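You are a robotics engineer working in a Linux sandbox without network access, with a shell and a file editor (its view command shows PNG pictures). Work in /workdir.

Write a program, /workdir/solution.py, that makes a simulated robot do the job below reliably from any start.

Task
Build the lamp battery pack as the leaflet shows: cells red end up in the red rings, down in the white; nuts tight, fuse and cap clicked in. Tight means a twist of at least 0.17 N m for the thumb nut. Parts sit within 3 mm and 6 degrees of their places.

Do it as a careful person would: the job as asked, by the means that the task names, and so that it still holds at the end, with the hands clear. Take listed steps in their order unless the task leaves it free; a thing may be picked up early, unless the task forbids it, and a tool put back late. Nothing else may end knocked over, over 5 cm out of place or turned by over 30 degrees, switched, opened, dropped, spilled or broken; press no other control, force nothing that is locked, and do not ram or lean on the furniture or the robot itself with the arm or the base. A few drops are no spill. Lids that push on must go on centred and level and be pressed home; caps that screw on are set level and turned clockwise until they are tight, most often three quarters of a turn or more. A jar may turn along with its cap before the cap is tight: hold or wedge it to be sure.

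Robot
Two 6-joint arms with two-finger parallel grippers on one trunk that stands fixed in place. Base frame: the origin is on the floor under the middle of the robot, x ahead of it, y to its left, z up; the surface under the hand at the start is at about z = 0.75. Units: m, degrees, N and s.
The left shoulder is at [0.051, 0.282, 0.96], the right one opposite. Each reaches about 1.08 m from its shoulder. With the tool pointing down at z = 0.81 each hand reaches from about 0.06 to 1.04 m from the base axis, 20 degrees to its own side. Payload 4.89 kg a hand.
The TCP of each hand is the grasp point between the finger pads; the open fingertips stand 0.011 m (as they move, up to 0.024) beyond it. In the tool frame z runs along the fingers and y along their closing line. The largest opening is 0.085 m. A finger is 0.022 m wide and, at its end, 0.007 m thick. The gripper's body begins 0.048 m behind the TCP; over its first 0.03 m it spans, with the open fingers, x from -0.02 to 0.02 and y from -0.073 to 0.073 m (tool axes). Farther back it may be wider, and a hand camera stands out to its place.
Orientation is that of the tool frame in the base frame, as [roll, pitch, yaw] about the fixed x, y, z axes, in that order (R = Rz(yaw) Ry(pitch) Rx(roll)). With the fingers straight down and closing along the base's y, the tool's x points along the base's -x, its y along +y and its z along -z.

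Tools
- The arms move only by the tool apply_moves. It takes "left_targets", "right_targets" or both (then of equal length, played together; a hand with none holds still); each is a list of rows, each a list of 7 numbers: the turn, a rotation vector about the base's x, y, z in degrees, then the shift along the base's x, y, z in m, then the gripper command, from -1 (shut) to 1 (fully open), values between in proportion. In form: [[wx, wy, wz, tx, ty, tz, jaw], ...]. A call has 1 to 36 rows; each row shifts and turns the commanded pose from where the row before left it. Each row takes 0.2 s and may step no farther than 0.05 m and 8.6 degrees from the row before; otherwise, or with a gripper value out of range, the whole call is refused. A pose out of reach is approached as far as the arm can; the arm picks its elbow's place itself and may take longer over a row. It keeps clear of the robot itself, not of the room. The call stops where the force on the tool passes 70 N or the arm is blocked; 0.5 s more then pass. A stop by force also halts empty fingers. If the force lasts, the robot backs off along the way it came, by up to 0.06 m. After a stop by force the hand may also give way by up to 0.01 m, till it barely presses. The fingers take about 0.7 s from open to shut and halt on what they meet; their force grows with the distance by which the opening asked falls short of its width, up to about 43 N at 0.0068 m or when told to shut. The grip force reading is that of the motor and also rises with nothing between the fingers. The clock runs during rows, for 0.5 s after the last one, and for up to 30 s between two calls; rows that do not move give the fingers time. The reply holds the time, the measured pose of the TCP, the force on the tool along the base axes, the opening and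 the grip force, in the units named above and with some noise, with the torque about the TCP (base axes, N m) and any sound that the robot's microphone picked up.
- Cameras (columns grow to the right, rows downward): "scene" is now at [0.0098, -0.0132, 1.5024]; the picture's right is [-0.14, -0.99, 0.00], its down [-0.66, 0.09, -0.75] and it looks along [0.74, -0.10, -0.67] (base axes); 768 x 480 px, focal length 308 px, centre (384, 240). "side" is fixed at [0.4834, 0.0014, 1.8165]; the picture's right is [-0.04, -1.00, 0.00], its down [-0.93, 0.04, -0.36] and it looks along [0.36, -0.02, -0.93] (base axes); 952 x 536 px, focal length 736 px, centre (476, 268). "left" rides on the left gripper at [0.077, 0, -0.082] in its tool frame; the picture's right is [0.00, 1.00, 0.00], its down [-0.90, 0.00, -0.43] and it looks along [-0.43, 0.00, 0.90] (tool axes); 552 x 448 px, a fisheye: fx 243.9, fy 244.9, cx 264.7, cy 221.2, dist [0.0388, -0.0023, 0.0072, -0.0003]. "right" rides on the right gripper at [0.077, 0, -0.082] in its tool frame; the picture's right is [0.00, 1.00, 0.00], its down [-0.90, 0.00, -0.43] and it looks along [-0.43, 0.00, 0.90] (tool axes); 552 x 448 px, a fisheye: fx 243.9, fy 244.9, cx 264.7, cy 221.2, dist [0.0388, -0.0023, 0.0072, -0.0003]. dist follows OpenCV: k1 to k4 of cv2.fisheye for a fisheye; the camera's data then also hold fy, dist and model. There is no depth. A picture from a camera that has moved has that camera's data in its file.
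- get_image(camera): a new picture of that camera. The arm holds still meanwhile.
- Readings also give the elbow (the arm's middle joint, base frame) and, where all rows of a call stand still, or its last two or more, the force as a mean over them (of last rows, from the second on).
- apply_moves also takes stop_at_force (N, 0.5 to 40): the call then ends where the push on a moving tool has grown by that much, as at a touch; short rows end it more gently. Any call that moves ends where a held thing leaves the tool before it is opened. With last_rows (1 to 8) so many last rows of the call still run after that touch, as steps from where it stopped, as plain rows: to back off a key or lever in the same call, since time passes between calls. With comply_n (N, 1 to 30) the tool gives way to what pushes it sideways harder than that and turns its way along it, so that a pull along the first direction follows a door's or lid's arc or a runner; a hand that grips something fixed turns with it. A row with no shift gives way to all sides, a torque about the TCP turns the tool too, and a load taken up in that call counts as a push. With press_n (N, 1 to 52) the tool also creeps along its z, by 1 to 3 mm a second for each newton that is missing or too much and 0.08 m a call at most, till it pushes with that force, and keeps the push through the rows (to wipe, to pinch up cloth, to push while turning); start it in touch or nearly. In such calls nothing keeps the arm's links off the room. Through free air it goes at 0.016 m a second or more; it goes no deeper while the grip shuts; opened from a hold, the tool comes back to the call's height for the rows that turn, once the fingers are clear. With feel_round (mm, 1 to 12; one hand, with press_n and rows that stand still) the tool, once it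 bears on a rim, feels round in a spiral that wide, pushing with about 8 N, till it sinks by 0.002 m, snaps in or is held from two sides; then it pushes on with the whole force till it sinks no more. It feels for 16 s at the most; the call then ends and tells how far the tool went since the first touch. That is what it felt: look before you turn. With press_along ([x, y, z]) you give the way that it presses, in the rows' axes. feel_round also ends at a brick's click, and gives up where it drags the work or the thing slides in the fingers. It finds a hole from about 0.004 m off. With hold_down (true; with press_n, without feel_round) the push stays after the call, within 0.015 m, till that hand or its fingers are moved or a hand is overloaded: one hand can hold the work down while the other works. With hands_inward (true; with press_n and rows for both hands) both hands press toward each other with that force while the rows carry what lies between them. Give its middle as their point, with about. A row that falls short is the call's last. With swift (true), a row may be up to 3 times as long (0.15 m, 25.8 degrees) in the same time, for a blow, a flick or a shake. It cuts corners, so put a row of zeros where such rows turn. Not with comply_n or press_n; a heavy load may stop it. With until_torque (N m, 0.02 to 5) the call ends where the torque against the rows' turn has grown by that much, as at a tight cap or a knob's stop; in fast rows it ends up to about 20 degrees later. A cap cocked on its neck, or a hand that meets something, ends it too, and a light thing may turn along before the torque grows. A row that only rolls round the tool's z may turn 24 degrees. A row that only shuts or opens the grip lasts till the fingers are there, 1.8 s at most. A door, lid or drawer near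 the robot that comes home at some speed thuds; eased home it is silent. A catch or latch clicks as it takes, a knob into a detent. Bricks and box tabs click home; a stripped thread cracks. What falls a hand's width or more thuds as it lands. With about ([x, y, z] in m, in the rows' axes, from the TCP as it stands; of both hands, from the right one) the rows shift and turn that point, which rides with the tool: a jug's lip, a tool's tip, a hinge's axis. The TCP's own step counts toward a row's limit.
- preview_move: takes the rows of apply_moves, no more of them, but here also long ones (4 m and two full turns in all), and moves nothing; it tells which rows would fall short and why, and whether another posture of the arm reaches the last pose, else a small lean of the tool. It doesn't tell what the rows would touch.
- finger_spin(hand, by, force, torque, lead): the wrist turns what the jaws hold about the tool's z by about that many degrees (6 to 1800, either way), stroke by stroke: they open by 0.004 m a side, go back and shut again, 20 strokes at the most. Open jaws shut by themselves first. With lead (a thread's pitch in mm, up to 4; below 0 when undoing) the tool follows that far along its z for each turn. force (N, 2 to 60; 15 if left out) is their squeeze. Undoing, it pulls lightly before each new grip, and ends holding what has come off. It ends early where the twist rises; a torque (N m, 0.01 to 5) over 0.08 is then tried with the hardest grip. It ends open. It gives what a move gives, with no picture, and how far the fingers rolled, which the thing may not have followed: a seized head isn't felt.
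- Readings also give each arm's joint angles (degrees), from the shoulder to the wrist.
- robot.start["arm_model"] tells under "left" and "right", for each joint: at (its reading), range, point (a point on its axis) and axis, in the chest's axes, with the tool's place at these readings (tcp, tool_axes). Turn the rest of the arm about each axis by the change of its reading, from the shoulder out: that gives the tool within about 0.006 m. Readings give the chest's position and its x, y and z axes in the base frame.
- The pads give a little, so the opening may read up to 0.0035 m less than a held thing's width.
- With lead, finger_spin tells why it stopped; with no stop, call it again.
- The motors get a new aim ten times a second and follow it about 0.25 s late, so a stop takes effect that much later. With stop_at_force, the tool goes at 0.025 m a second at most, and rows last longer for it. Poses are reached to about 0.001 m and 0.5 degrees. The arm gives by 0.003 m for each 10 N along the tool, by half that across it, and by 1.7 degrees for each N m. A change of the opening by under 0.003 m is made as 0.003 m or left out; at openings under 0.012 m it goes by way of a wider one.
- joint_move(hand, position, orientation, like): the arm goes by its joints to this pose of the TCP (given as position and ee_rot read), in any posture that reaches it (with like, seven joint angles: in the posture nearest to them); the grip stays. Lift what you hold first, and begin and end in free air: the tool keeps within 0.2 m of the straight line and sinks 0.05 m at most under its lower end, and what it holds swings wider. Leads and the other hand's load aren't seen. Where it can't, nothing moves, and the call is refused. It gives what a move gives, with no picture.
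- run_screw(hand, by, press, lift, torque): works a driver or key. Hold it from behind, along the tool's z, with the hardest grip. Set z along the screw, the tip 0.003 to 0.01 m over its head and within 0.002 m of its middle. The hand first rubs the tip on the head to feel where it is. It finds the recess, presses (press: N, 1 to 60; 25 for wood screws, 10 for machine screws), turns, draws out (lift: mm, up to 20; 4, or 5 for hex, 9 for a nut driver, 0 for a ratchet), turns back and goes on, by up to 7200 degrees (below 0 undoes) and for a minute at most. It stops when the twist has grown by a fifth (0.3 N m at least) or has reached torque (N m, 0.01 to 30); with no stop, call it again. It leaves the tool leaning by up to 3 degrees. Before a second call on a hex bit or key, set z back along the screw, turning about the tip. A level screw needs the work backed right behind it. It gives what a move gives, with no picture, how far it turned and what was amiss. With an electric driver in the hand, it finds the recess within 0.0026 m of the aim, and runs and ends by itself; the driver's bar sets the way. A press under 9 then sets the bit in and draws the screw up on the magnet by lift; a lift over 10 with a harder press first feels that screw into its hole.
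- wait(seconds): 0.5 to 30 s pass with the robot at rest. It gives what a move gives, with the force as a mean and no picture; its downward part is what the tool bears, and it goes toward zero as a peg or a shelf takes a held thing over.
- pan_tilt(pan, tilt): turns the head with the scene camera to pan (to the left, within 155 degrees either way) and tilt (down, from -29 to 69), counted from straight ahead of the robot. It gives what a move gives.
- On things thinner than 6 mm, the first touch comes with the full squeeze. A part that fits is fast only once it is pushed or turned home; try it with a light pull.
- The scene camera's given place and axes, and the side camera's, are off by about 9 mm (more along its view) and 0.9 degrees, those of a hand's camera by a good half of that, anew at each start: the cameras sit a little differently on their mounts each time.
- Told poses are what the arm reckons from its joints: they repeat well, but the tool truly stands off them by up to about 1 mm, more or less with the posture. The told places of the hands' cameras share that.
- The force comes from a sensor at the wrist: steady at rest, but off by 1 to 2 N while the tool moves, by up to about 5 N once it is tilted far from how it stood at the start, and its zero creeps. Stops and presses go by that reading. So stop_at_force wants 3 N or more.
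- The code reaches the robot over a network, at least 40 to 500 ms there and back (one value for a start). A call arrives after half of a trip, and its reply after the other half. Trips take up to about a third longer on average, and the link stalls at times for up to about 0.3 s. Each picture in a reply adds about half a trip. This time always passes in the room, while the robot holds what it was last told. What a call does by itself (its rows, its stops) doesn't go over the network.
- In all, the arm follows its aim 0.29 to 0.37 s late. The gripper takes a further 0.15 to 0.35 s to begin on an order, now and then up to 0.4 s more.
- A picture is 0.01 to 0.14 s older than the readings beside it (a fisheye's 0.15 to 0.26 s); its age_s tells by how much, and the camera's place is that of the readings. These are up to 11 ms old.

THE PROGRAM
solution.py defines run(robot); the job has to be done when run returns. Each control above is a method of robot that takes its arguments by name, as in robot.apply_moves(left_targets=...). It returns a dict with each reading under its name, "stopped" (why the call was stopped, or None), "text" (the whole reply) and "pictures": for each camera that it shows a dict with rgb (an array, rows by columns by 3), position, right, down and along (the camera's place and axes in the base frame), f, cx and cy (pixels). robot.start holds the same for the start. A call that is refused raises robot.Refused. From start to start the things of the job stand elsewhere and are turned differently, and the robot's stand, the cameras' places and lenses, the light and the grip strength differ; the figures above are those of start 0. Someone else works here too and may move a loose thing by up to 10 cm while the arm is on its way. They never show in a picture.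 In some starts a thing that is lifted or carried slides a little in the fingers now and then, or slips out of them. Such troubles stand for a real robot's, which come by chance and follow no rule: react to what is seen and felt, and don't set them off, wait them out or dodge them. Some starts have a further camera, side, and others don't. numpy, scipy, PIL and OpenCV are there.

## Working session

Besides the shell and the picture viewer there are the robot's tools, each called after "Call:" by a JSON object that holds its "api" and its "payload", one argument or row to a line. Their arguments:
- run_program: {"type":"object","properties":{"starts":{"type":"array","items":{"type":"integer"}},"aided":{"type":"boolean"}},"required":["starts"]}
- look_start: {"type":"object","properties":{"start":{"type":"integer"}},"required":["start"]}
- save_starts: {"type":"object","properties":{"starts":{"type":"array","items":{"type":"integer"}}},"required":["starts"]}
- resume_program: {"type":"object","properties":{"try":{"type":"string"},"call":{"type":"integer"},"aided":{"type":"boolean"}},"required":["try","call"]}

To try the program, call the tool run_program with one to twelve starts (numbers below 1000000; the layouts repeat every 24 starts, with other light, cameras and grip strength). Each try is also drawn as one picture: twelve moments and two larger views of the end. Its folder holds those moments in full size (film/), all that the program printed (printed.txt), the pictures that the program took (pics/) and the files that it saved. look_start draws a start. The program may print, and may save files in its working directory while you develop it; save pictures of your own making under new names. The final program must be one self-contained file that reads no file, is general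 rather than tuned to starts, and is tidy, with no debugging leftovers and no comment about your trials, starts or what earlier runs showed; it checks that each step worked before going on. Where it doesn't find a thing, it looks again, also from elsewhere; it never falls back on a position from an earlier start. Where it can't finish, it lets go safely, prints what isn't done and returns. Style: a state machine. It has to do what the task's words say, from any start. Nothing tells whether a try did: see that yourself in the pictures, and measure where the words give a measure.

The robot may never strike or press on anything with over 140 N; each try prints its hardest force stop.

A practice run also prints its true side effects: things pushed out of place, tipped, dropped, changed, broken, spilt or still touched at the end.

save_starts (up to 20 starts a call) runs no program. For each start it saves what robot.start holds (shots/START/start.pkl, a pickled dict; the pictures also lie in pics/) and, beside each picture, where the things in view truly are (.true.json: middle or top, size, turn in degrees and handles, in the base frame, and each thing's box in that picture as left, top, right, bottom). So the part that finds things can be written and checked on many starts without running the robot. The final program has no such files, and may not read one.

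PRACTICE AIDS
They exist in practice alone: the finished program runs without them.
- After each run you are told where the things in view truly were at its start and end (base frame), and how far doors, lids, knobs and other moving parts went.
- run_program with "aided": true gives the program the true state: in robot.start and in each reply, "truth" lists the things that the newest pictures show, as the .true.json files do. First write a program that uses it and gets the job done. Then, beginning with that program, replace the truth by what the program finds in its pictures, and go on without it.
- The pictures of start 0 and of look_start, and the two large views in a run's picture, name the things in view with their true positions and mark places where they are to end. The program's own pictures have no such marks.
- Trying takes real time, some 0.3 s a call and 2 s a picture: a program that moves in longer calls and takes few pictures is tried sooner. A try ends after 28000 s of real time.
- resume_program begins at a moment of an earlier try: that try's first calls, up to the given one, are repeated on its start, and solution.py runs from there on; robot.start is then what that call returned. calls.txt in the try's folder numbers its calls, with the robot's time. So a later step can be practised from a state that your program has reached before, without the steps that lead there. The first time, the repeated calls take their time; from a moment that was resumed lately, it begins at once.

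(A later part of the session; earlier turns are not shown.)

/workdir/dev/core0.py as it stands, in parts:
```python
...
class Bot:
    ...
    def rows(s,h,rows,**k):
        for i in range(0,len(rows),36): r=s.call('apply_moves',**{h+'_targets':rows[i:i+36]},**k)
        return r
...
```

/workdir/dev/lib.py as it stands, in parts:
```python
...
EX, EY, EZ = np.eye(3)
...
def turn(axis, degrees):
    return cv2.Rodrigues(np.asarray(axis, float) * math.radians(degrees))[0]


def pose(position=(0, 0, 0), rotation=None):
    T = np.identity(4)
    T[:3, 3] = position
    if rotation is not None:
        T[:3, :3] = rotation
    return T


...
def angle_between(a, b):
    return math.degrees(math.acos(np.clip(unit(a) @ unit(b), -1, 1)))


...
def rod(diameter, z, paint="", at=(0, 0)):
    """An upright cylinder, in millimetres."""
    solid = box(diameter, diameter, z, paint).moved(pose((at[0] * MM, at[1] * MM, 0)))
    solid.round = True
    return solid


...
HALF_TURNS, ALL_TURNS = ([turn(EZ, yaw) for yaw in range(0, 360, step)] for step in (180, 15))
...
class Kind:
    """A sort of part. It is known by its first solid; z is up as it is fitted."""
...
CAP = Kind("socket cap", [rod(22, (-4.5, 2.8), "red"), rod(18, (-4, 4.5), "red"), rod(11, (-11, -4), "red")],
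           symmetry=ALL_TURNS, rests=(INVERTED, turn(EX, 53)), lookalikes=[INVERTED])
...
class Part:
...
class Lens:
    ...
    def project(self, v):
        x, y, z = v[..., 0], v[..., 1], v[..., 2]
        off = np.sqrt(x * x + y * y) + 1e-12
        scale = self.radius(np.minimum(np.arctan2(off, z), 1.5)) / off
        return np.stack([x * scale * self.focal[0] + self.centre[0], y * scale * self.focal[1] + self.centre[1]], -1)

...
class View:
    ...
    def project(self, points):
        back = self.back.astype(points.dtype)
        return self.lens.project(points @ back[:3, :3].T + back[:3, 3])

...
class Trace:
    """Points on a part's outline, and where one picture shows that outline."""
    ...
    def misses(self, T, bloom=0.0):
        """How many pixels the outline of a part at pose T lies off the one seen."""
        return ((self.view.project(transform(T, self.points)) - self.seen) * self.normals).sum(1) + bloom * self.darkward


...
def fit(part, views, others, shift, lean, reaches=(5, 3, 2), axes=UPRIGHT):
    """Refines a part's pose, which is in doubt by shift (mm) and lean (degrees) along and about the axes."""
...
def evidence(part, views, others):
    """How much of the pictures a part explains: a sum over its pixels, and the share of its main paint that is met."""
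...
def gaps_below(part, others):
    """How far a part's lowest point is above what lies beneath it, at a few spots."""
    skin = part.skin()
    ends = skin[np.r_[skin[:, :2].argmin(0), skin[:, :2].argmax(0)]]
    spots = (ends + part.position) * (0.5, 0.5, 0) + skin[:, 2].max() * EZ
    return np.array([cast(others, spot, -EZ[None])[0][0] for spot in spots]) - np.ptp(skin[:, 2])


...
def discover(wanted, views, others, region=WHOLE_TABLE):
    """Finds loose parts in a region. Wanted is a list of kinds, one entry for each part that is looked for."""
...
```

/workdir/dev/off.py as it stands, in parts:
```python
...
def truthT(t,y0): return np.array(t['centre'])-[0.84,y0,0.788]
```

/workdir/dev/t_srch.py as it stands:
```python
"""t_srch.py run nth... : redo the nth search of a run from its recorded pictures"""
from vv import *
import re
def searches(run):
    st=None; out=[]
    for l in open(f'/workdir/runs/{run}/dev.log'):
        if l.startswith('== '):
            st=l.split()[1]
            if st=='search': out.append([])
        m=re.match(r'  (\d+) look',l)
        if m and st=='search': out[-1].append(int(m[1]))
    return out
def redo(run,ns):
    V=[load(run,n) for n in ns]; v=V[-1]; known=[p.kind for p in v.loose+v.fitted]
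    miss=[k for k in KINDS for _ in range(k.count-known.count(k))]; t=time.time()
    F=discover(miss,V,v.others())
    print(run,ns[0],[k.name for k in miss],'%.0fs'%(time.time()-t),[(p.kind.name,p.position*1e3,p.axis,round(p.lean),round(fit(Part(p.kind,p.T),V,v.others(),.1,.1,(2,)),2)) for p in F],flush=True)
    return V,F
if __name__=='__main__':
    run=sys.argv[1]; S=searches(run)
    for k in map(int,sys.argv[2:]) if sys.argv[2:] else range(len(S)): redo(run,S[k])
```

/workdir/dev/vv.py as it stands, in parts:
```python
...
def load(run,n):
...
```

View /tmp/vv.png

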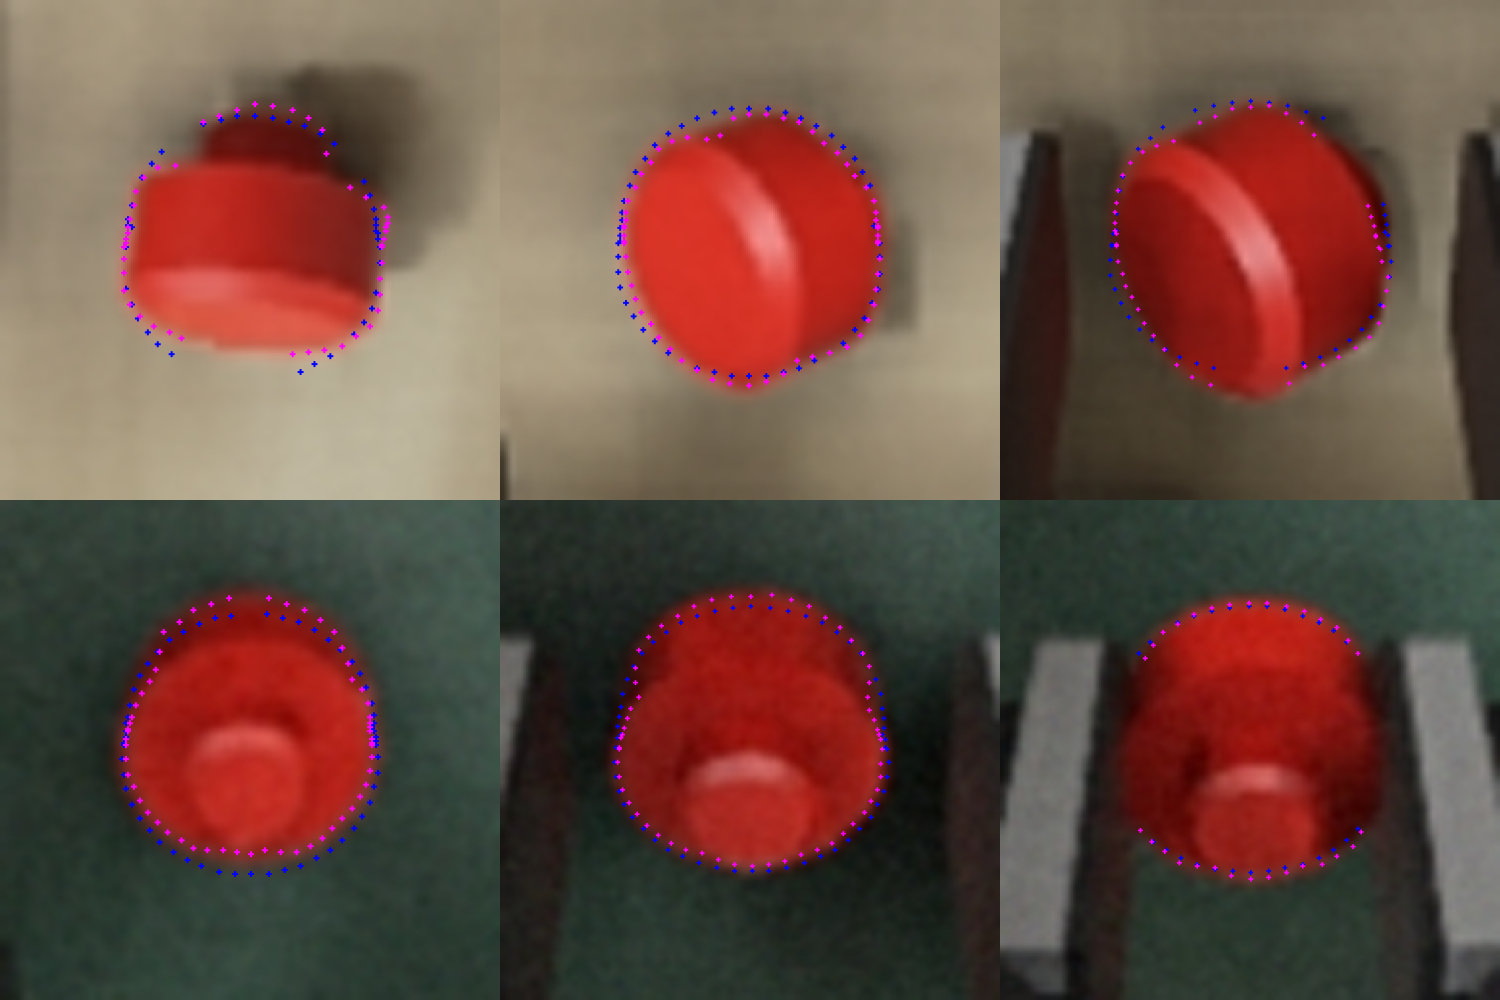

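```bash
cd /workdir; cat src/10_geometry.py src/40_camera.py; cat dev/off.py | head -60
```

```text
"""Builds the lamp battery pack with two arms and their hand cameras.

The hand cameras are calibrated on the holder's rings and every loose part is found
in their pictures. A state machine then takes the parts in the leaflet's order: it
plans a transfer (straight to the seat, or by way of a resting place where the part
is stood up or passed to the other hand), picks, checks the grip, places and verifies.
Lengths are in metres, angles in degrees, forces in newtons.
"""
import functools
import itertools
import math
from dataclasses import dataclass

import cv2
import numpy as np
from scipy import ndimage
from scipy.optimize import least_squares
from scipy.spatial.transform import Rotation

# --------------------------------------------------------------------------- geometry

MM = 0.001
EX, EY, EZ = np.eye(3)
inverse = np.linalg.inv


def cross(a, b):
    return np.array([a[1] * b[2] - a[2] * b[1], a[2] * b[0] - a[0] * b[2], a[0] * b[1] - a[1] * b[0]])


def unit(v):
    v = np.asarray(v, float)
    return v / (np.linalg.norm(v, axis=-1, keepdims=True) + 1e-12)


def turn(axis, degrees):
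    return cv2.Rodrigues(np.asarray(axis, float) * math.radians(degrees))[0]


def pose(position=(0, 0, 0), rotation=None):
    T = np.identity(4)
    T[:3, 3] = position
    if rotation is not None:
        T[:3, :3] = rotation
    return T


def transform(T, points):
    return np.asarray(points, float) @ T[:3, :3].T + T[:3, 3]


def shifted(T, offset):
    return pose(T[:3, 3] + offset, T[:3, :3])


def angle_between(a, b):
    return math.degrees(math.acos(np.clip(unit(a) @ unit(b), -1, 1)))


def heading(v):
    return math.degrees(math.atan2(v[1], v[0]))


def level(degrees):
    """The level unit vector with this heading."""
    return turn(EZ, degrees) @ EX


def swing(a, b):
    """The shortest rotation that takes the unit vector a to the unit vector b; they must not be opposite."""
    skew = np.outer(b, a) - np.outer(a, b)
    return np.identity(3) + skew + skew @ skew / (1 + a @ b)


def rotation_vector(R):
    return np.degrees(Rotation.from_matrix(R).as_rotvec())


def mismatch(A, B):
    """The distance and the angle between two poses."""
    return np.linalg.norm(A[:3, 3] - B[:3, 3]), np.linalg.norm(rotation_vector(A[:3, :3] @ B[:3, :3].T))


@dataclass
class Solid:
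    """A box or an upright cylinder in its own frame T, in one colour."""
    T: np.ndarray
    half: np.ndarray
    round: bool = False
    paint: str = ""

    def bounds(self):
        reach = np.abs(self.T[:3, :3]) @ self.half
        return np.array([self.T[:3, 3] - reach, self.T[:3, 3] + reach])

    def moved(self, T):
        return Solid(T @ self.T, self.half, self.round, self.paint)

    def turned(self, axis, degrees):
        return self.moved(pose(rotation=turn(axis, degrees)))

    def grown(self, by):
        return Solid(self.T, np.maximum(self.half + by, 1e-6), self.round, self.paint)

    def distance(self, points):
        """Signed distance of points from the surface."""
        x, y, z = np.abs(self.T[:3, :3].T @ (points - self.T[:3, 3]).T)
        gaps = [np.hypot(x, y) - self.half[0]] if self.round else [x - self.half[0], y - self.half[1]]
        gaps = np.array(gaps + [z - self.half[2]])
        return np.sqrt((np.maximum(gaps, 0) ** 2).sum(0)) + np.minimum(gaps.max(0), 0)

    def hit(self, origin, rays):
        """How far unit rays from one origin go before they enter; infinite for a miss."""
        o = (origin - self.T[:3, 3]) @ self.T[:3, :3]
        d = self.T[:3, :3].T @ rays.T + 1e-12
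        middle, spread = -o[:, None] / d, self.half[:, None] / np.abs(d)
        if self.round:
            square = d[0] ** 2 + d[1] ** 2
            middle[:2] = -(o[:2] @ d[:2]) / square
            spread[:2] = np.sqrt(np.maximum(middle[0] ** 2 - (o[:2] @ o[:2] - self.half[0] ** 2) / square, 0))
        near, far = (middle - spread).max(0), (middle + spread).min(0)
        return np.where((near < far) & (near > 0), near, np.inf)

    def skin(self, spacing):
        """Points spread over the surface."""
        ticks = [np.linspace(-h, h, int(math.ceil(2 * h / spacing)) + 1) for h in self.half]
        if self.round:
            count = max(8, int(2 * math.pi * self.half[0] / spacing))
            rim = [level(a) * self.half[0] for a in np.arange(count) * 360 / count]
            points = np.array([p + z * EZ for z in ticks[2] for p in rim])
        else:
            points = np.array(list(itertools.product(*ticks)))
            points = points[(np.abs(points) >= self.half - 1e-9).any(1)]
        return transform(self.T, points)

    def outline(self, eye, spacing):
        """Points on the edges, and on a cylinder's limbs as seen from the eye, with their directions."""
        ticks = [np.arange(-n, n + 1) * h / (n + 0.7) for h, n in zip(self.half, (self.half // spacing).astype(int))]
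        ends = (self.half[2], -self.half[2]) if self.half[2] > 0.1 * MM else (self.half[2],)
        lines = []
        if self.round:
            angles = np.linspace(0, 2 * math.pi, max(12, int(2 * math.pi * self.half[0] / spacing)), endpoint=False)
            out = np.stack([np.cos(angles), np.sin(angles), 0 * angles], 1)
            lines += [(out * self.half[0] + z * EZ, np.cross(EZ, out)) for z in ends]
            seen_from = transform(inverse(self.T), eye)
            aside = math.degrees(math.acos(min(1, self.half[0] / (math.hypot(*seen_from[:2]) + 1e-9))))
            corners = [level(heading(seen_from) + a) * self.half[0] for a in (aside, -aside)]
        else:
            corners = [self.half * (a, b, 0) for a in (1, -1) for b in (1, -1)]
            for z, sign, (k, along) in itertools.product(ends, (1, -1), ((0, EX), (1, EY))):
                lines.append((np.outer(ticks[k], along) + sign * self.half * (EX + EY - along) + z * EZ, along))
        if len(ends) == 2:
            lines += [(np.outer(ticks[2], EZ) + corner, EZ) for corner in corners]
        points = np.concatenate([p for p, _ in lines])
        tangents = np.concatenate([np.broadcast_to(t, p.shape) for p, t in lines])
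        return transform(self.T, points), tangents @ self.T[:3, :3].T


def box(x, y, z, paint=""):
    """A box from its three spans in millimetres; a single number is a centred size."""
    spans = np.array([(-s / 2, s / 2) if np.isscalar(s) else sorted(s) for s in (x, y, z)]) * MM
    return Solid(pose(spans.mean(1)), (spans[:, 1] - spans[:, 0]) / 2, False, paint)


def rod(diameter, z, paint="", at=(0, 0)):
    """An upright cylinder, in millimetres."""
    solid = box(diameter, diameter, z, paint).moved(pose((at[0] * MM, at[1] * MM, 0)))
    solid.round = True
    return solid


def clearance(points, solids, least=0.05):
    """The least distance from any of the points to any of the solids, up to a limit."""
    bounds = np.array([solid.bounds for solid in solids])
    gaps = np.maximum(bounds[:, 0] - points.max(0), points.min(0) - bounds[:, 1]).max(1)
    for k in np.argsort(gaps):
        if gaps[k] >= max(least, 0):
            break
        least = min(least, solids[k].distance(points).min())
    return least


def cast(solids, origin, rays):
    """For each unit ray the distance to the first solid it meets, and that solid's index (-1 for none)."""
    shape, rays = rays.shape[:-1], rays.reshape(-1, 3)
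    depth, index = np.full(len(rays), np.inf), np.full(len(rays), -1)
    ways = np.array([solid.T[:3, 3] for solid in solids]) - origin
    passing = (ways ** 2).sum(1) - np.array([solid.half @ solid.half for solid in solids])
    close = ways @ rays.T > np.where(passing > 0, np.sqrt(np.abs(passing)), -np.inf)[:, None]
    for k in np.flatnonzero(close.any(1)):
        near = np.flatnonzero(close[k])
        hit = solids[k].hit(origin, rays[near])
        first = hit < depth[near]
        depth[near[first]], index[near[first]] = hit[first], k
    return depth.reshape(shape), index.reshape(shape)


# --------------------------------------------------------------------------- pictures


class Lens:
    """A hand camera's fisheye."""

    def __init__(self, picture):
        self.focal = float(picture["f"]), float(picture["fy"])
        self.centre = float(picture["cx"]), float(picture["cy"])
        self.size = np.array(picture["rgb"].shape[1::-1])
        self.dist = [float(k) for k in picture["dist"]]
        self.angles = np.linspace(0, 1.5, 300)
        self.radii = self.radius(self.angles)

    def radius(self, angle):
        (k1, k2, k3, k4), square = self.dist, angle * angle
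        return angle * (1 + square * (k1 + square * (k2 + square * (k3 + square * k4))))

    def project(self, v):
        x, y, z = v[..., 0], v[..., 1], v[..., 2]
        off = np.sqrt(x * x + y * y) + 1e-12
        scale = self.radius(np.minimum(np.arctan2(off, z), 1.5)) / off
        return np.stack([x * scale * self.focal[0] + self.centre[0], y * scale * self.focal[1] + self.centre[1]], -1)

    def rays(self, pixels):
        flat = (pixels - self.centre) / self.focal
        radius = np.hypot(flat[..., :1], flat[..., 1:]) + 1e-12
        angle = np.interp(radius, self.radii, self.angles)
        return np.concatenate([flat / radius * np.sin(angle), np.cos(angle)], -1)


def sample(image, pixels):
    """The image's values at these pixels, interpolated."""
    flat = pixels.reshape(-1, 2).astype(np.float32)
    grid = np.resize(flat, (len(flat) // 1000 + 1, 1000, 2))
    values = cv2.remap(image, grid, None, cv2.INTER_LINEAR)
    return values.reshape(-1, *image.shape[2:])[:len(flat)].reshape(*pixels.shape[:-1], *image.shape[2:])


def ramp(value, zero, one):
    return np.clip((value - zero) / (one - zero), 0, 1)


def filled_in(image, width):
    """The image with its dark gaps up to this width filled."""
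    return cv2.morphologyEx(image, cv2.MORPH_CLOSE, np.ones((width, width), np.uint8))


HUES = {"red": (-25, 12), "orange": (13, 32), "gold": (30, 68), "green": (72, 145), "teal": (157, 190)}
HOLDER_GREY = np.array([0.96, 1.0, 1.035])


class View:
    """A picture from a hand camera, and the hand's state when it was taken."""

    def __init__(self, hand, picture):
        self.hand, self.lens, self.rgb = hand, Lens(picture), picture["rgb"]
        axes = np.stack([picture[name] for name in ("right", "down", "along")], 1)
        self.told = pose(picture["position"], Rotation.from_matrix(axes).as_matrix())
        self.tool, self.opening = hand.told, hand.opening
        self.settle()

    def settle(self):
        """Takes over the hand's present calibration."""
        self.T = inverse(self.hand.jig) @ self.told @ self.hand.mount
        self.eye, self.back, self.tints = self.T[:3, 3], inverse(self.T), {}

    @property
    def light(self):
        """The picture in linear light, in which blur doesn't shift an edge."""
        return cv2.LUT(self.rgb, np.linspace(0, 1, 256, dtype=np.float32) ** 2.2)

    def project(self, points):
        back = self.back.astype(points.dtype)
        return self.lens.project(points @ back[:3, :3].T + back[:3, 3])

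    def rays(self, pixels):
        return self.lens.rays(pixels) @ self.T[:3, :3].T

    def frames(self, pixels, border=4):
        """Which pixels lie in the picture's lit circle."""
        x, y, lens = pixels[..., 0], pixels[..., 1], self.lens
        return (np.minimum(x, y) > border) & (x < lens.size[0] - 1 - border) & (y < lens.size[1] - 1 - border) \
            & ((x - lens.centre[0]) ** 2 + (y - lens.centre[1]) ** 2 < (1.06 * lens.focal[0] - border) ** 2)

    def gripper(self, grown):
        fingers, body = gripper_solids(round(self.opening / MM))
        tool = inverse(self.hand.jig) @ self.tool
        return [s.moved(tool).grown(grown) for s in fingers] + [s.moved(tool).grown(3 * grown) for s in body]

    def sees(self, points, solids=()):
        """Which points are in the picture, hidden neither by the gripper nor by these solids."""
        depth, _ = cast([*solids, *self.gripper(2 * MM)], self.eye, unit(points - self.eye))
        return self.frames(self.project(points)) & (depth > np.linalg.norm(points - self.eye, axis=-1) - MM)

    def tint(self, paint):
        """How well each pixel suits a paint, from 0 to 255."""
        if paint not in self.tints:
            colour = cv2.GaussianBlur((self.rgb / self.hand.grey).astype(np.float32), (0, 0), 0.6)
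            hue, saturation, value = cv2.split(cv2.cvtColor(colour, cv2.COLOR_RGB2HSV))
            brightest = min(1.9, 250 / self.hand.grey[1])
            if paint in HUES:
                hue = (hue + 60) % 360 - 60
                hue *= 1 - 0.28 * (hue < 70) * ramp(np.float32(self.rgb[..., 0]), 240, 254)   # clipping yellows a red
                low, high = HUES[paint]
                hued = ramp(hue, low - 3, low + 3) * ramp(hue, high + 3, high - 3)
                tint = hued * ramp(saturation, 0.33, 0.53) * ramp(saturation * value, 0.06, 0.14)
                if paint == "gold":   # a lamp's glare whitens all of a face but its rim
                    rim = hued * ramp(colour[..., 1] - colour[..., 2], 0.17 * brightest, 0.3 * brightest)
                    tint = np.maximum(tint, filled_in(rim, 55) * ramp(colour[..., 1], 0.72 * brightest, 0.85 * brightest))
            elif paint == "black":
                tint = ramp(value, 0.8, 0.35) * ramp(saturation * value, 0.2, 0.1)
            elif paint == "knob":
                tint = ramp(value, 1.1, 0.6) * ramp(filled_in(self.tint("white"), 55) / 255, 0.1, 0.4)
            elif paint == "white":
                tint = ramp(value * (1 - saturation), 0.55 * brightest, brightest)
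            else:
                tint = ramp(saturation, 0.2, 0.08) * ramp(value, 0.4, 0.7)
            self.tints[paint] = np.uint8(255 * tint)
        return self.tints[paint]

    def suits(self, paint, pixels):
        return sample(self.tint(paint), pixels) / 255


import sys,time,pickle; sys.path[:0]=['/workdir','/workdir/dev']
from lib import *
from mont import mont
np.set_printoptions(precision=2,suppress=True,linewidth=170)
class OffLink:
    def __init__(s): s.readings={'chest position':[0,0,0.96],'left_gripper_width':0.085,'right_gripper_width':0.085}
def setpose(h,told,w):
    h.link.readings[h.side+'_position']=told[:3,3]; h.link.readings[h.side+'_ee_rot']=Rotation.from_matrix(told[:3,:3]).as_euler('xyz',True); h.link.readings[h.side+'_gripper_width']=w
def views_of(L):
    link=OffLink(); hands={s:Hand(link,s) for s in SIDES}; V=[]
    for l in L:
        h=hands[l['cam']]
        if 'told' in l: setpose(h,l['told'],l['w'])
        else: setpose(h,l['T'][h.side],l['w'][h.side])
        v=View(h,l['pic']); v.tag=l['tag']; V.append(v)
    return hands,V
def overlay(part,view,others=(),reach=2,r=None,scale=4,at=None):
    t=Trace(part,view,others,reach); c=view.project(part.position if at is None else transform(part.T,at))
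    r=r or int(part.kind.radius/np.linalg.norm(part.position-view.eye)*245+8); x,y=np.round(c).astype(int)
    im=cv2.getRectSubPix(view.rgb,(2*r+1,2*r+1),(float(x),float(y))); im=cv2.resize(im,(scale*(2*r+1),)*2,interpolation=cv2.INTER_CUBIC)
    for P,col in ((view.project(transform(part.T,t.points)),(0,0,255)),(t.seen,(255,0,255))):
        for p in P: cv2.circle(im,tuple(np.round(((p-[x-r,y-r]+0.5)*scale-0.5)).astype(int).tolist()),1,col,-1)
    return im
def truthT(t,y0): return np.array(t['centre'])-[0.84,y0,0.788]
```

```bash
cd /workdir/dev; export OMP_NUM_THREADS=1 OPENBLAS_NUM_THREADS=1; cat > t_tmp.py <<'E'
import glob,pickle,os,re,numpy as np
for run in sorted(glob.glob('/workdir/runs/0*')):
    if not os.path.exists(run+'/dev.log') or int(run.split('/')[-1][:3])<12: continue
    st=None; out=[]
    for l in open(run+'/dev.log'):
        if l.startswith('== '):
            st=l.split()[1]
            if st in('search','approach'): out.append((st,[]))
        m=re.match(r'  (\d+) look',l)
        if m and st in('search','approach'): out[-1][1].append(int(m[1]))
    for st,ns in out:
        if not ns or st!='search': continue
        try: d=pickle.load(open(f'{run}/v{ns[0]:04d}.pkl','rb'))
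        except Exception: continue
        S=d['snap']
        if any(k=='socket cap' for k,T in S['loose']) or S['seats'][-1] is not None: continue
        tr=None
        for n in ns:
            d=pickle.load(open(f'{run}/v{n:04d}.pkl','rb'))
            c=[t for t in d['truth'] if t['name']=='socket cap']
            if c: tr=c[0]
        print(run.split('/')[-1],ns[0],len(ns),tr and (tr['centre'],tr['tilt']))
E
python3 t_tmp.py
```

```text
015_start11 467 5 ([0.84, -0.16, 0.872], 0)
015_start23 706 5 ([0.839, -0.161, 0.872], 0)
015_start7 522 5 ([0.84, -0.01, 0.872], 0)
017_start2 571 5 ([0.794, 0.279, 0.771], 180)
017_start2 822 5 ([0.846, 0.034, 0.879], 180)
017_start3 806 5 ([0.793, 1.416, 0.009], 180)
017_start3 816 20 ([0.793, 1.416, 0.009], 180)
017_start3 865 5 ([0.793, 1.416, 0.009], 180)
017_start3 877 20 ([0.793, 1.416, 0.009], 180)
017_start3 926 5 ([0.793, 1.416, 0.009], 180)
017_start3 938 20 ([0.793, 1.416, 0.009], 180)
017_start3 987 5 ([0.793, 1.416, 0.009], 180)
017_start3 999 20 ([0.793, 1.416, 0.009], 180)
017_start3 1048 5 ([0.793, 1.416, 0.009], 180)
017_start3 1060 20 ([0.793, 1.416, 0.009], 180)
017_start5 438 5 ([0.855, 0.02, 0.773], 90)
017_start6 591 5 ([0.765, 0.252, 0.771], 180)
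017_start6 814 5 ([0.849, -0.054, 0.879], 180)
017_start6 833 5 ([0.743, -0.206, 0.772], 48)
024_start8 767 5 ([-0.019, 0.874, 0.011], 90)
024_start8 777 20 ([-0.019, 0.874, 0.011], 90)
024_start8 820 5 ([-0.019, 0.874, 0.011], 90)
024_start8 830 5 ([-0.019, 0.874, 0.011], 90)
024_start8 840 5 ([-0.019, 0.874, 0.011], 90)
024_start8 850 5 ([-0.019, 0.874, 0.011], 90)
024_start8 860 5 ([-0.019, 0.874, 0.011], 90)
024_start8 870 5 ([-0.019, 0.874, 0.011], 90)
024_start8 880 5 ([-0.019, 0.874, 0.011], 90)
024_start8 890 5 ([-0.019, 0.874, 0.011], 90)
024_start8 900 5 ([-0.019, 0.874, 0.011], 90)
026_start31 680 5 ([0.795, 0.35, 0.772], 48)
026_start31 703 5 ([0.795, 0.354, 0.772], 48)
026_start31 726 5 ([0.796, 0.351, 0.773], 90)
026_start31 751 5 ([0.623, 0.119, 0.76], 48)
026_start31 776 5 ([0.464, 0.047, 0.759], 180)
026_start31 786 20 ([0.464, 0.047, 0.759], 180)
026_start31 870 5 ([0.84, -0.008, 0.879], 180)
026_start31 889 5 ([0.84, -0.008, 0.879], 180)
026_start31 908 5 ([0.841, -0.008, 0.879], 180)
026_start31 927 5 ([0.842, -0.007, 0.879], 180)
026_start31 949 5 ([0.767, -0.005, 0.772], 48)
```

```bash
cd /workdir/dev; export OMP_NUM_THREADS=1 OPENBLAS_NUM_THREADS=1; cat > t_cap.py <<'E'
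from t_srch import *
import lib
CASES=[('017_start2',571),('017_start2',822),('017_start5',438),('017_start6',591),('017_start6',814),('017_start6',833),('026_start31',680),('026_start31',703),('026_start31',726),('026_start31',751),('026_start31',786),('026_start31',870),('026_start31',889),('026_start31',949),('015_start11',467),('015_start23',706),('015_start7',522)]
def case(run,n):
    ns=[s for s in searches(run) if s and s[0]==n][0]; V=[load(run,k) for k in ns]
    tr=[t for v in V for t in v.truth if t['name']=='socket cap'][-1]
    return V,tr,truthT(tr,V[0].y0)
if __name__=='__main__':
    _c=lib.credit
    def cr(part,views,others,shift):
        c=_c(part,views,others,shift)
        if part.kind is CAP: rows.append((c,round(angle_between(part.axis,EZ)),round(evidence(part,views,others)[0]),round(fit(Part(CAP,part.T),views,others,.01,.01,(2,)),2),round(float(min(gaps_below(part,others),key=abs))*1e3,1)))
        return c
    lib.credit=cr
    for run,n in CASES:
        V,tr,c=case(run,n); rows=[]; v=V[-1]
        F=discover([CAP],V,v.others(),(c-.03,c+.03))
        print(run,n,'true',tr['tilt'],'->',[round(angle_between(p.axis,EZ)) for p in F],[(round(r[0]),)+r[1:] for r in sorted(rows,reverse=True)[:5]],flush=True)
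E
python3 t_cap.py
```

```text
017_start2 571 true 180 -> [180] [(1202, 180, 1272, np.float64(0.88), 1.5), (1015, 173, 1272, np.float64(0.88), 0.4), (834, 0, 1271, np.float64(0.88), -3.1), (831, 0, 1271, np.float64(0.88), -3.1), (751, 27, 1251, np.float64(0.89), -2.8)]
017_start2 822 true 180 -> [0] [(3270, 0, 3348, np.float64(0.81), -3.0), (3261, 180, 3406, np.float64(0.87), 1.6), (3261, 180, 3403, np.float64(0.87), 1.5), (2210, 100, 2953, np.float64(0.53), -4.3), (2107, 92, 2838, np.float64(0.51), -3.8)]
017_start5 438 true 90 -> [90] [(1061, 90, 1114, np.float64(0.79), 0.9), (901, 91, 1117, np.float64(0.78), 0.9), (807, 90, 891, np.float64(0.61), 2.6), (805, 90, 890, np.float64(0.6), 2.7), (676, 88, 894, np.float64(0.6), 3.0)]
017_start6 591 true 180 -> [180] [(1447, 180, 1547, np.float64(0.83), 2.4), (1242, 0, 1547, np.float64(0.83), -2.4), (1226, 0, 1547, np.float64(0.83), -2.4), (1200, 29, 1496, np.float64(0.94), -1.8), (1197, 152, 1483, np.float64(0.89), 0.4)]
017_start6 814 true 180 -> [180] [(2844, 180, 2949, np.float64(0.91), 1.8), (2834, 0, 2881, np.float64(0.83), -2.6), (2833, 0, 2882, np.float64(0.83), -2.6), (1962, 101, 2571, np.float64(0.59), -4.3), (1897, 96, 2530, np.float64(0.58), -4.1)]
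017_start6 833 true 48 -> [40] [(1126, 0, 1186, np.float64(0.67), 0.4), (1069, 180, 1190, np.float64(0.68), 5.1), (1069, 180, 1190, np.float64(0.67), 5.0), (1032, 40, 1225, np.float64(0.86), 0.5), (886, 141, 1122, np.float64(0.78), 2.0)]
026_start31 680 true 48 -> [0] [(1415, 0, 1452, np.float64(0.77), 1.0), (1335, 180, 1453, np.float64(0.76), 5.7), (1334, 180, 1452, np.float64(0.76), 5.7), (1151, 36, 1397, np.float64(0.76), 0.7), (1139, 142, 1410, np.float64(0.87), 0.2)]
026_start31 703 true 48 -> [0] [(1468, 0, 1500, np.float64(0.77), -0.3), (1385, 180, 1500, np.float64(0.78), 4.6), (1382, 180, 1500, np.float64(0.77), 4.6), (1212, 41, 1462, np.float64(0.79), -0.3), (1185, 139, 1476, np.float64(0.85), -1.1)]
026_start31 726 true 90 -> [90] [(1195, 90, 1245, np.float64(0.81), 1.2), (1189, 90, 1244, np.float64(0.81), 1.3), (1013, 92, 1250, np.float64(0.8), 1.1), (875, 90, 999, np.float64(0.53), -0.8), (742, 94, 994, np.float64(0.5), -1.0)]
026_start31 751 true 48 -> [0] [(1162, 0, 1154, np.float64(0.89), 2.3), (1100, 180, 1158, np.float64(0.9), 6.7), (1100, 180, 1158, np.float64(0.9), 6.7), (978, 11, 1146, np.float64(0.89), 1.2), (908, 157, 1124, np.float64(0.88), 3.0)]
026_start31 786 true 180 -> [0] [(394, 0, 394, np.float64(0.86), -1.0), (390, 180, 422, np.float64(0.77), 2.6), (388, 180, 417, np.float64(0.79), 2.7), (309, 159, 382, np.float64(0.89), 0.3), (224, 26, 383, np.float64(0.9), -2.9)]
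026_start31 870 true 180 -> [0] [(3033, 0, 3196, np.float64(0.71), -3.2), (2994, 179, 3236, np.float64(0.73), 1.4), (2993, 180, 3239, np.float64(0.73), 1.4), (1922, 89, 2703, np.float64(0.39), -4.3), (1913, 88, 2675, np.float64(0.39), -4.1)]
026_start31 889 true 180 -> [0] [(3048, 0, 3205, np.float64(0.7), -3.6), (3022, 180, 3232, np.float64(0.75), 1.2), (3011, 180, 3229, np.float64(0.75), 1.2), (1904, 84, 2646, np.float64(0.36), -4.2), (1879, 86, 2651, np.float64(0.37), -4.5)]
026_start31 949 true 48 -> [0] [(1442, 0, 1454, np.float64(0.82), -0.6), (1357, 180, 1454, np.float64(0.82), 4.2), (1357, 180, 1454, np.float64(0.82), 4.2), (1199, 37, 1428, np.float64(0.83), -1.3), (1169, 140, 1444, np.float64(0.88), -0.7)]
015_start11 467 true 0 -> [0] [(2923, 0, 3088, np.float64(0.68), -4.9), (2912, 180, 3131, np.float64(0.73), -0.6), (2908, 180, 3136, np.float64(0.74), -0.7), (1898, 90, 2573, np.float64(0.39), -5.7), (1873, 90, 2553, np.float64(0.4), -5.5)]
015_start23 706 true 0 -> [0] [(3011, 0, 3233, np.float64(0.68), -4.9), (2937, 180, 3296, np.float64(0.59), -1.0), (2891, 180, 3308, np.float64(0.57), -1.2), (2033, 142, 2890, np.float64(0.44), -5.0), (1896, 111, 2662, np.float64(0.44), -7.0)]
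015_start7 522 true 0 -> [0] [(3122, 0, 3317, np.float64(0.67), -5.3), (3072, 180, 3361, np.float64(0.7), -1.1), (3062, 180, 3358, np.float64(0.7), -1.0), (1860, 121, 2621, np.float64(0.41), -5.8), (1804, 122, 2609, np.float64(0.37), -6.0)]
```

```bash
cd /workdir/dev; export OMP_NUM_THREADS=1 OPENBLAS_NUM_THREADS=1; cat > t_tmp.py <<'E'
from t_cap import *
for run,n in CASES[:11]:
    V,tr,c=case(run,n); print({k:v for k,v in tr.items() if k not in('name','box')},c*1e3)
ims=[]
for run,ns in (('026_start31',[726,728,730,732,734,736,738,741]),('017_start5',[438,440,442,444])):
    for n in ns:
        try: v=load(run,n)
        except Exception: continue
        tr=[t for t in v.truth if t['name']=='socket cap'][0]; c=v.project(truthT(tr,v.y0)); r=int(0.018/np.linalg.norm(truthT(tr,v.y0)-v.eye)*245)
        ims.append(cv2.resize(cv2.getRectSubPix(v.rgb,(2*r+1,2*r+1),(float(c[0]),float(c[1]))),(360,360),interpolation=cv2.INTER_CUBIC))
ims=ims[:12]+[np.zeros_like(ims[0])]*(12-len(ims))
cv2.imwrite('/tmp/vv.png',np.vstack([np.hstack(ims[i:i+4]) for i in (0,4,8)])[...,::-1])
E
python3 t_tmp.py
```

```text
{'centre': [0.794, 0.279, 0.771], 'size': [0.022, 0.022, 0.018], 'yaw': 125.0, 'tilt': 180, 'foot_top_z': [0.762, 0.78]} [-46. 239. -17.]
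{'centre': [0.846, 0.034, 0.879], 'size': [0.022, 0.022, 0.018], 'yaw': 112.0, 'tilt': 180, 'foot_top_z': [0.87, 0.888]} [ 6. -6. 91.]
{'centre': [0.855, 0.02, 0.773], 'size': [0.022, 0.022, 0.018], 'yaw': 175.0, 'tilt': 90, 'foot_top_z': [0.76, 0.786]} [ 15. 130. -15.]
{'centre': [0.765, 0.252, 0.771], 'size': [0.022, 0.022, 0.018], 'yaw': 98.0, 'tilt': 180, 'foot_top_z': [0.762, 0.78]} [-75. 312. -17.]
{'centre': [0.849, -0.054, 0.879], 'size': [0.022, 0.022, 0.018], 'yaw': 11.0, 'tilt': 180, 'foot_top_z': [0.87, 0.888]} [ 9.  6. 91.]
{'centre': [0.743, -0.206, 0.772], 'size': [0.022, 0.022, 0.018], 'yaw': 93.0, 'tilt': 48, 'foot_top_z': [0.754, 0.789]} [ -97. -146.  -16.]
{'centre': [0.795, 0.35, 0.772], 'size': [0.022, 0.022, 0.018], 'yaw': -144.0, 'tilt': 48, 'foot_top_z': [0.754, 0.789]} [-45. 360. -16.]
{'centre': [0.795, 0.354, 0.772], 'size': [0.022, 0.022, 0.018], 'yaw': -146.0, 'tilt': 48, 'foot_top_z': [0.754, 0.789]} [-45. 364. -16.]
{'centre': [0.796, 0.351, 0.773], 'size': [0.022, 0.022, 0.018], 'yaw': 178.0, 'tilt': 90, 'foot_top_z': [0.758, 0.788]} [-44. 361. -15.]
{'centre': [0.623, 0.119, 0.76], 'size': [0.022, 0.022, 0.018], 'yaw': 151.0, 'tilt': 48, 'foot_top_z': [0.742, 0.777]} [-217.  129.  -28.]
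{'centre': [0.464, 0.047, 0.759], 'size': [0.022, 0.022, 0.018], 'yaw': 56.0, 'tilt': 180, 'foot_top_z': [0.75, 0.768]} [-376.   57.  -29.]
```

View /tmp/vv.png

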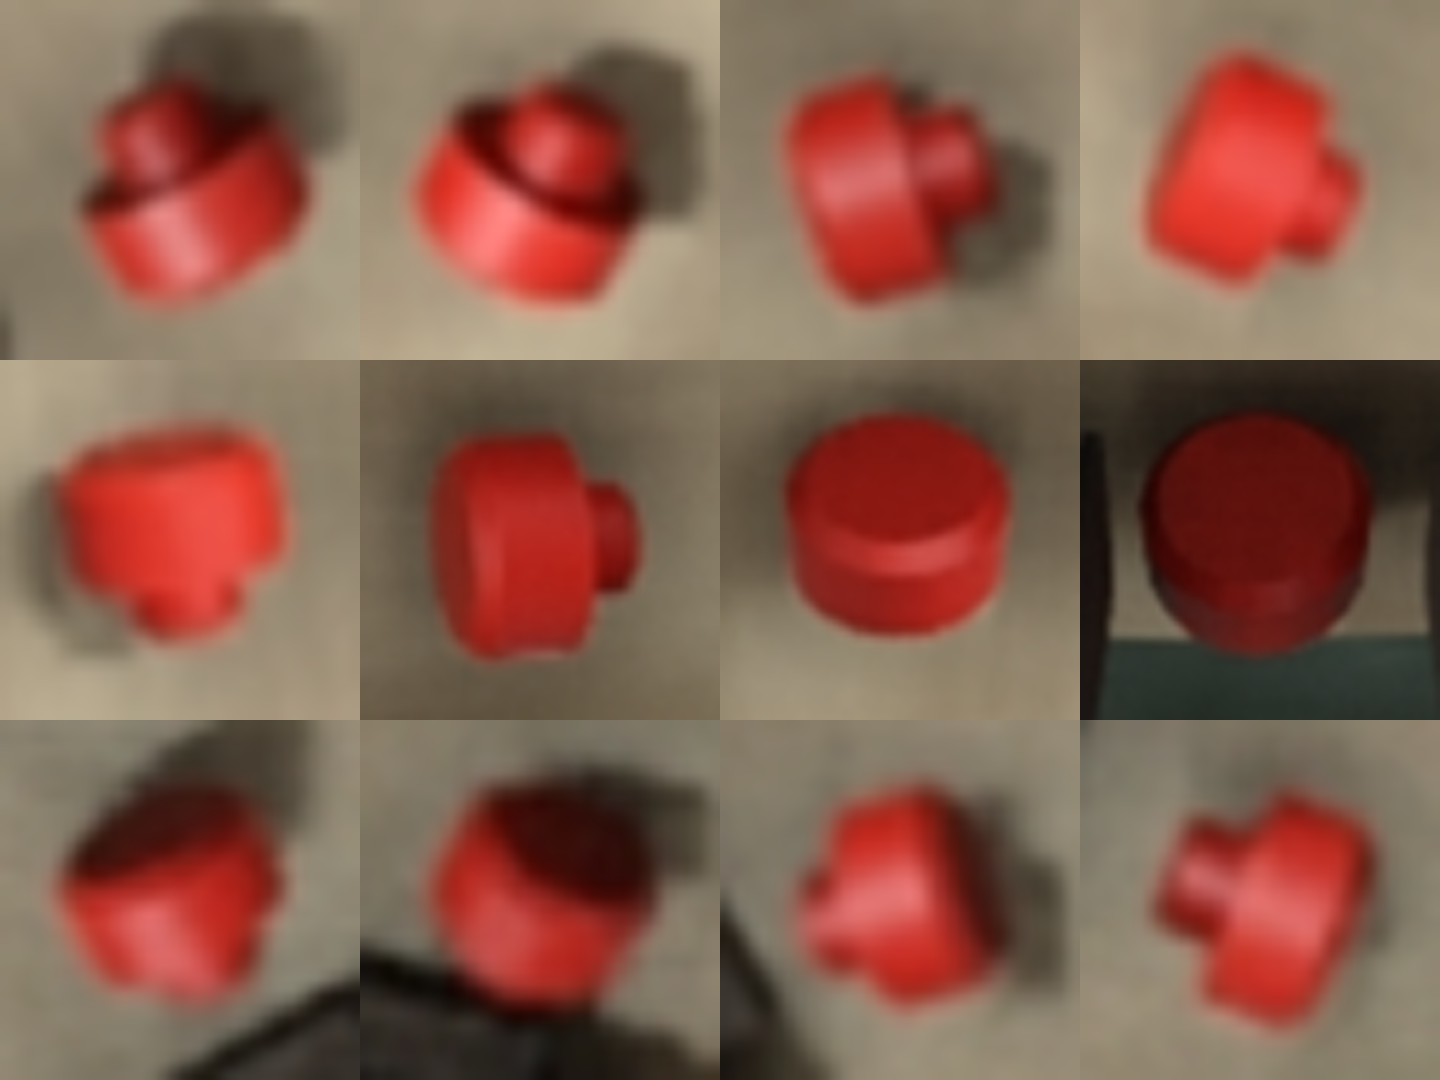

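```bash
cd /workdir/dev; export OMP_NUM_THREADS=1 OPENBLAS_NUM_THREADS=1; cat > t_tmp.py <<'E'
from t_cap import *
import lib
def mk(head,ch,stem,D=22): return Kind("socket cap",[rod(D,(9-head,9-ch),"red"),rod(D-2*ch,(9-head+.5,9),"red"),rod(stem,(-9,9-head+.5),"red")],symmetry=ALL_TURNS)
data=[]
for run,n,extra in [('017_start5',438,[]),('026_start31',726,[736,738]),('017_start6',833,[]),('026_start31',680,[691,693]),('026_start31',949,[959]),('017_start6',591,[])]:
    V,tr,c=case(run,n); V+=[load(run,k) for k in extra]; O=V[0].others(); K=mk(11,1.5,11); best=None
    for yaw in range(0,360,30):
        p=Part(K,pose(c,turn(EZ,yaw)@turn(EX,tr['tilt']))); e=evidence(p,V,O)[0]
        if best is None or e>best[0]: best=(e,p)
    p=best[1]; m=fit(p,V,O,2,8); print(run,n,tr['tilt'],round(m,2),(p.position-c)*1e3,round(angle_between(p.axis,EZ))); data.append((V,O,p.T,c))
for head,ch,stem,D in [(9,1.5,11,22),(10,1.5,11,22),(11,1.5,11,22),(12,1.5,11,22),(10,1,11,22),(10,1.5,10,22),(10,1.5,12,22),(10,1.5,11,21.5),(11,1.5,10,22),(11,1.5,12,22)]:
    K=mk(head,ch,stem,D); out=[]
    for V,O,T,c in data:
        p=Part(K,T); m=fit(p,V,O,2,5,(3,2)); r=np.concatenate([Trace(p,v,O,2).misses(p.T) for v in V]); out.append((m,np.abs(r).clip(0,1.5).mean()))
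    print(head,ch,stem,D,np.array(out).T.round(2).tolist(),np.mean(out,0).round(3))
E
python3 t_tmp.py
```

```text
017_start5 438 90 0.8 [ 0.07 -0.07 -0.21] 83
026_start31 726 90 0.73 [0.39 0.23 0.24] 92
017_start6 833 48 0.84 [-0.13 -0.07 -0.99] 49
026_start31 680 48 0.8 [-0.22  0.27 -0.36] 49
026_start31 949 48 0.82 [ 0.15 -0.29 -2.19] 36
017_start6 591 180 0.79 [-1.04 -0.05  0.35] 176
9 1.5 11 22 [[0.76, 0.68, 0.85, 0.81, 0.84, 0.82], [0.62, 0.71, 0.45, 0.54, 0.74, 0.54]] [0.79 0.6 ]
10 1.5 11 22 [[0.77, 0.72, 0.86, 0.82, 0.84, 0.79], [0.59, 0.66, 0.43, 0.53, 0.72, 0.54]] [0.8  0.58]
11 1.5 11 22 [[0.8, 0.73, 0.84, 0.79, 0.83, 0.8], [0.61, 0.63, 0.48, 0.57, 0.78, 0.51]] [0.8 0.6]
12 1.5 11 22 [[0.71, 0.72, 0.82, 0.76, 0.79, 0.78], [0.7, 0.63, 0.56, 0.67, 0.86, 0.5]] [0.76 0.65]
10 1 11 22 [[0.78, 0.72, 0.85, 0.78, 0.82, 0.8], [0.55, 0.66, 0.47, 0.57, 0.72, 0.51]] [0.79 0.58]
10 1.5 10 22 [[0.78, 0.76, 0.86, 0.83, 0.84, 0.79], [0.55, 0.64, 0.44, 0.53, 0.72, 0.54]] [0.81 0.57]
10 1.5 12 22 [[0.73, 0.71, 0.85, 0.78, 0.83, 0.79], [0.59, 0.69, 0.44, 0.56, 0.73, 0.55]] [0.78 0.59]
10 1.5 11 21.5 [[0.78, 0.74, 0.88, 0.86, 0.85, 0.83], [0.6, 0.64, 0.4, 0.46, 0.59, 0.5]] [0.82 0.53]
11 1.5 10 22 [[0.8, 0.75, 0.84, 0.8, 0.83, 0.8], [0.59, 0.61, 0.5, 0.57, 0.78, 0.51]] [0.8  0.59]
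11 1.5 12 22 [[0.79, 0.72, 0.84, 0.78, 0.81, 0.8], [0.63, 0.65, 0.47, 0.58, 0.78, 0.5]] [0.79 0.6 ]
```

```bash
cd /workdir; cat dev/fuse.sh; K=socket dev/fuse.sh runs/018_* runs/015_* runs/025* | cut -c1-200 | head -60
```

```text
#!/bin/bash
for r in "$@"; do [ -f $r/dev.log ] && awk -v r=${r#runs/} -v k="${K:-fuse}" '/PLAN/{p=($0~"PLAN " k)} /^== /{st=$2; if(p&&st=="insert")printf "\n%s ",r; if(p&&st=="press")printf " PRESS"} p&&st=="insert"&&/track/{match($0,/err \[[^]]*\]/); e=substr($0,RSTART+4,RLENGTH-4); gsub(/ +/," ",e); match($0,/met [0-9.]+ \[[^]]*\]/); q=substr($0,RSTART+4,RLENGTH-4)} p&&st=="insert"&&/rows/&&(/TOUCH/||/press_n.: [135]/){match($0,/ h[-0-9.]+/); h=substr($0,RSTART+2,RLENGTH-2); if(/TOUCH/){printf "%s T%s",e,h; e=""} else printf " p%s%s",h,($0~/snap/?"*":"")}' $r/dev.log; done; echo

018_start33 [ 0.1 -0.5 2. ] T6.8 T6.8 T7.4 T6.9 T3.1 p2.9 p2.1*
018_start38 [-0.2 -0.7 0.4] T2.6 p1.2*
018_start40 [ 0.1 -0. 1.7] T7.1 T6.7 T6.9 T7.5 T7.7 T3.3 p2.0*
018_start41 [-1.5 -0.2 2.2] T8.8 T8.2 T9.4 T9.0 T8.3 T4.3 p4.0 p1.4*
018_start42 [-0.7 -0.1 2.3] T3.7 p3.3 p-0.4*
018_start43 [-0.3 0.3 2.8] T7.7 T4.1 p3.8 p2.4*
018_start44 [-0.6 -0.9 1.2] T3.0 p2.8 p1.6*
018_start45 [ 0.3 -1. 0.7] T2.6 p2.3 p0.3*
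018_start46 [-0.6 0.1 2.6] T3.2
015_start0 [ 0.7 -0.1 -1.6] T3.2 p2.1*
015_start1 [-0.1 0. -0.7] T4.0 p3.8 p2.4*
015_start11 [ 0. 0.4 -0.6] T3.7 p3.5 p2.4*
015_start12 [0.4 0. 0. ] T7.8 T4.0 p2.8*
015_start23 [-0.3 -0.8 -0.6] T7.7 T4.3 p3.3*
015_start38 [-0.7 0.1 0.1] T4.5 p3.5*
015_start7 [ 0.4 -0.2 -1. ] T6.7 T7.7 T7.2 T7.4 T3.1 p2.9 p0.8*
015_start9 [ 0.2 -0.2 -0.4] T3.5 p2.2*
025_start24 [-0.3 -1. 1.4] T2.6 p1.7*
```

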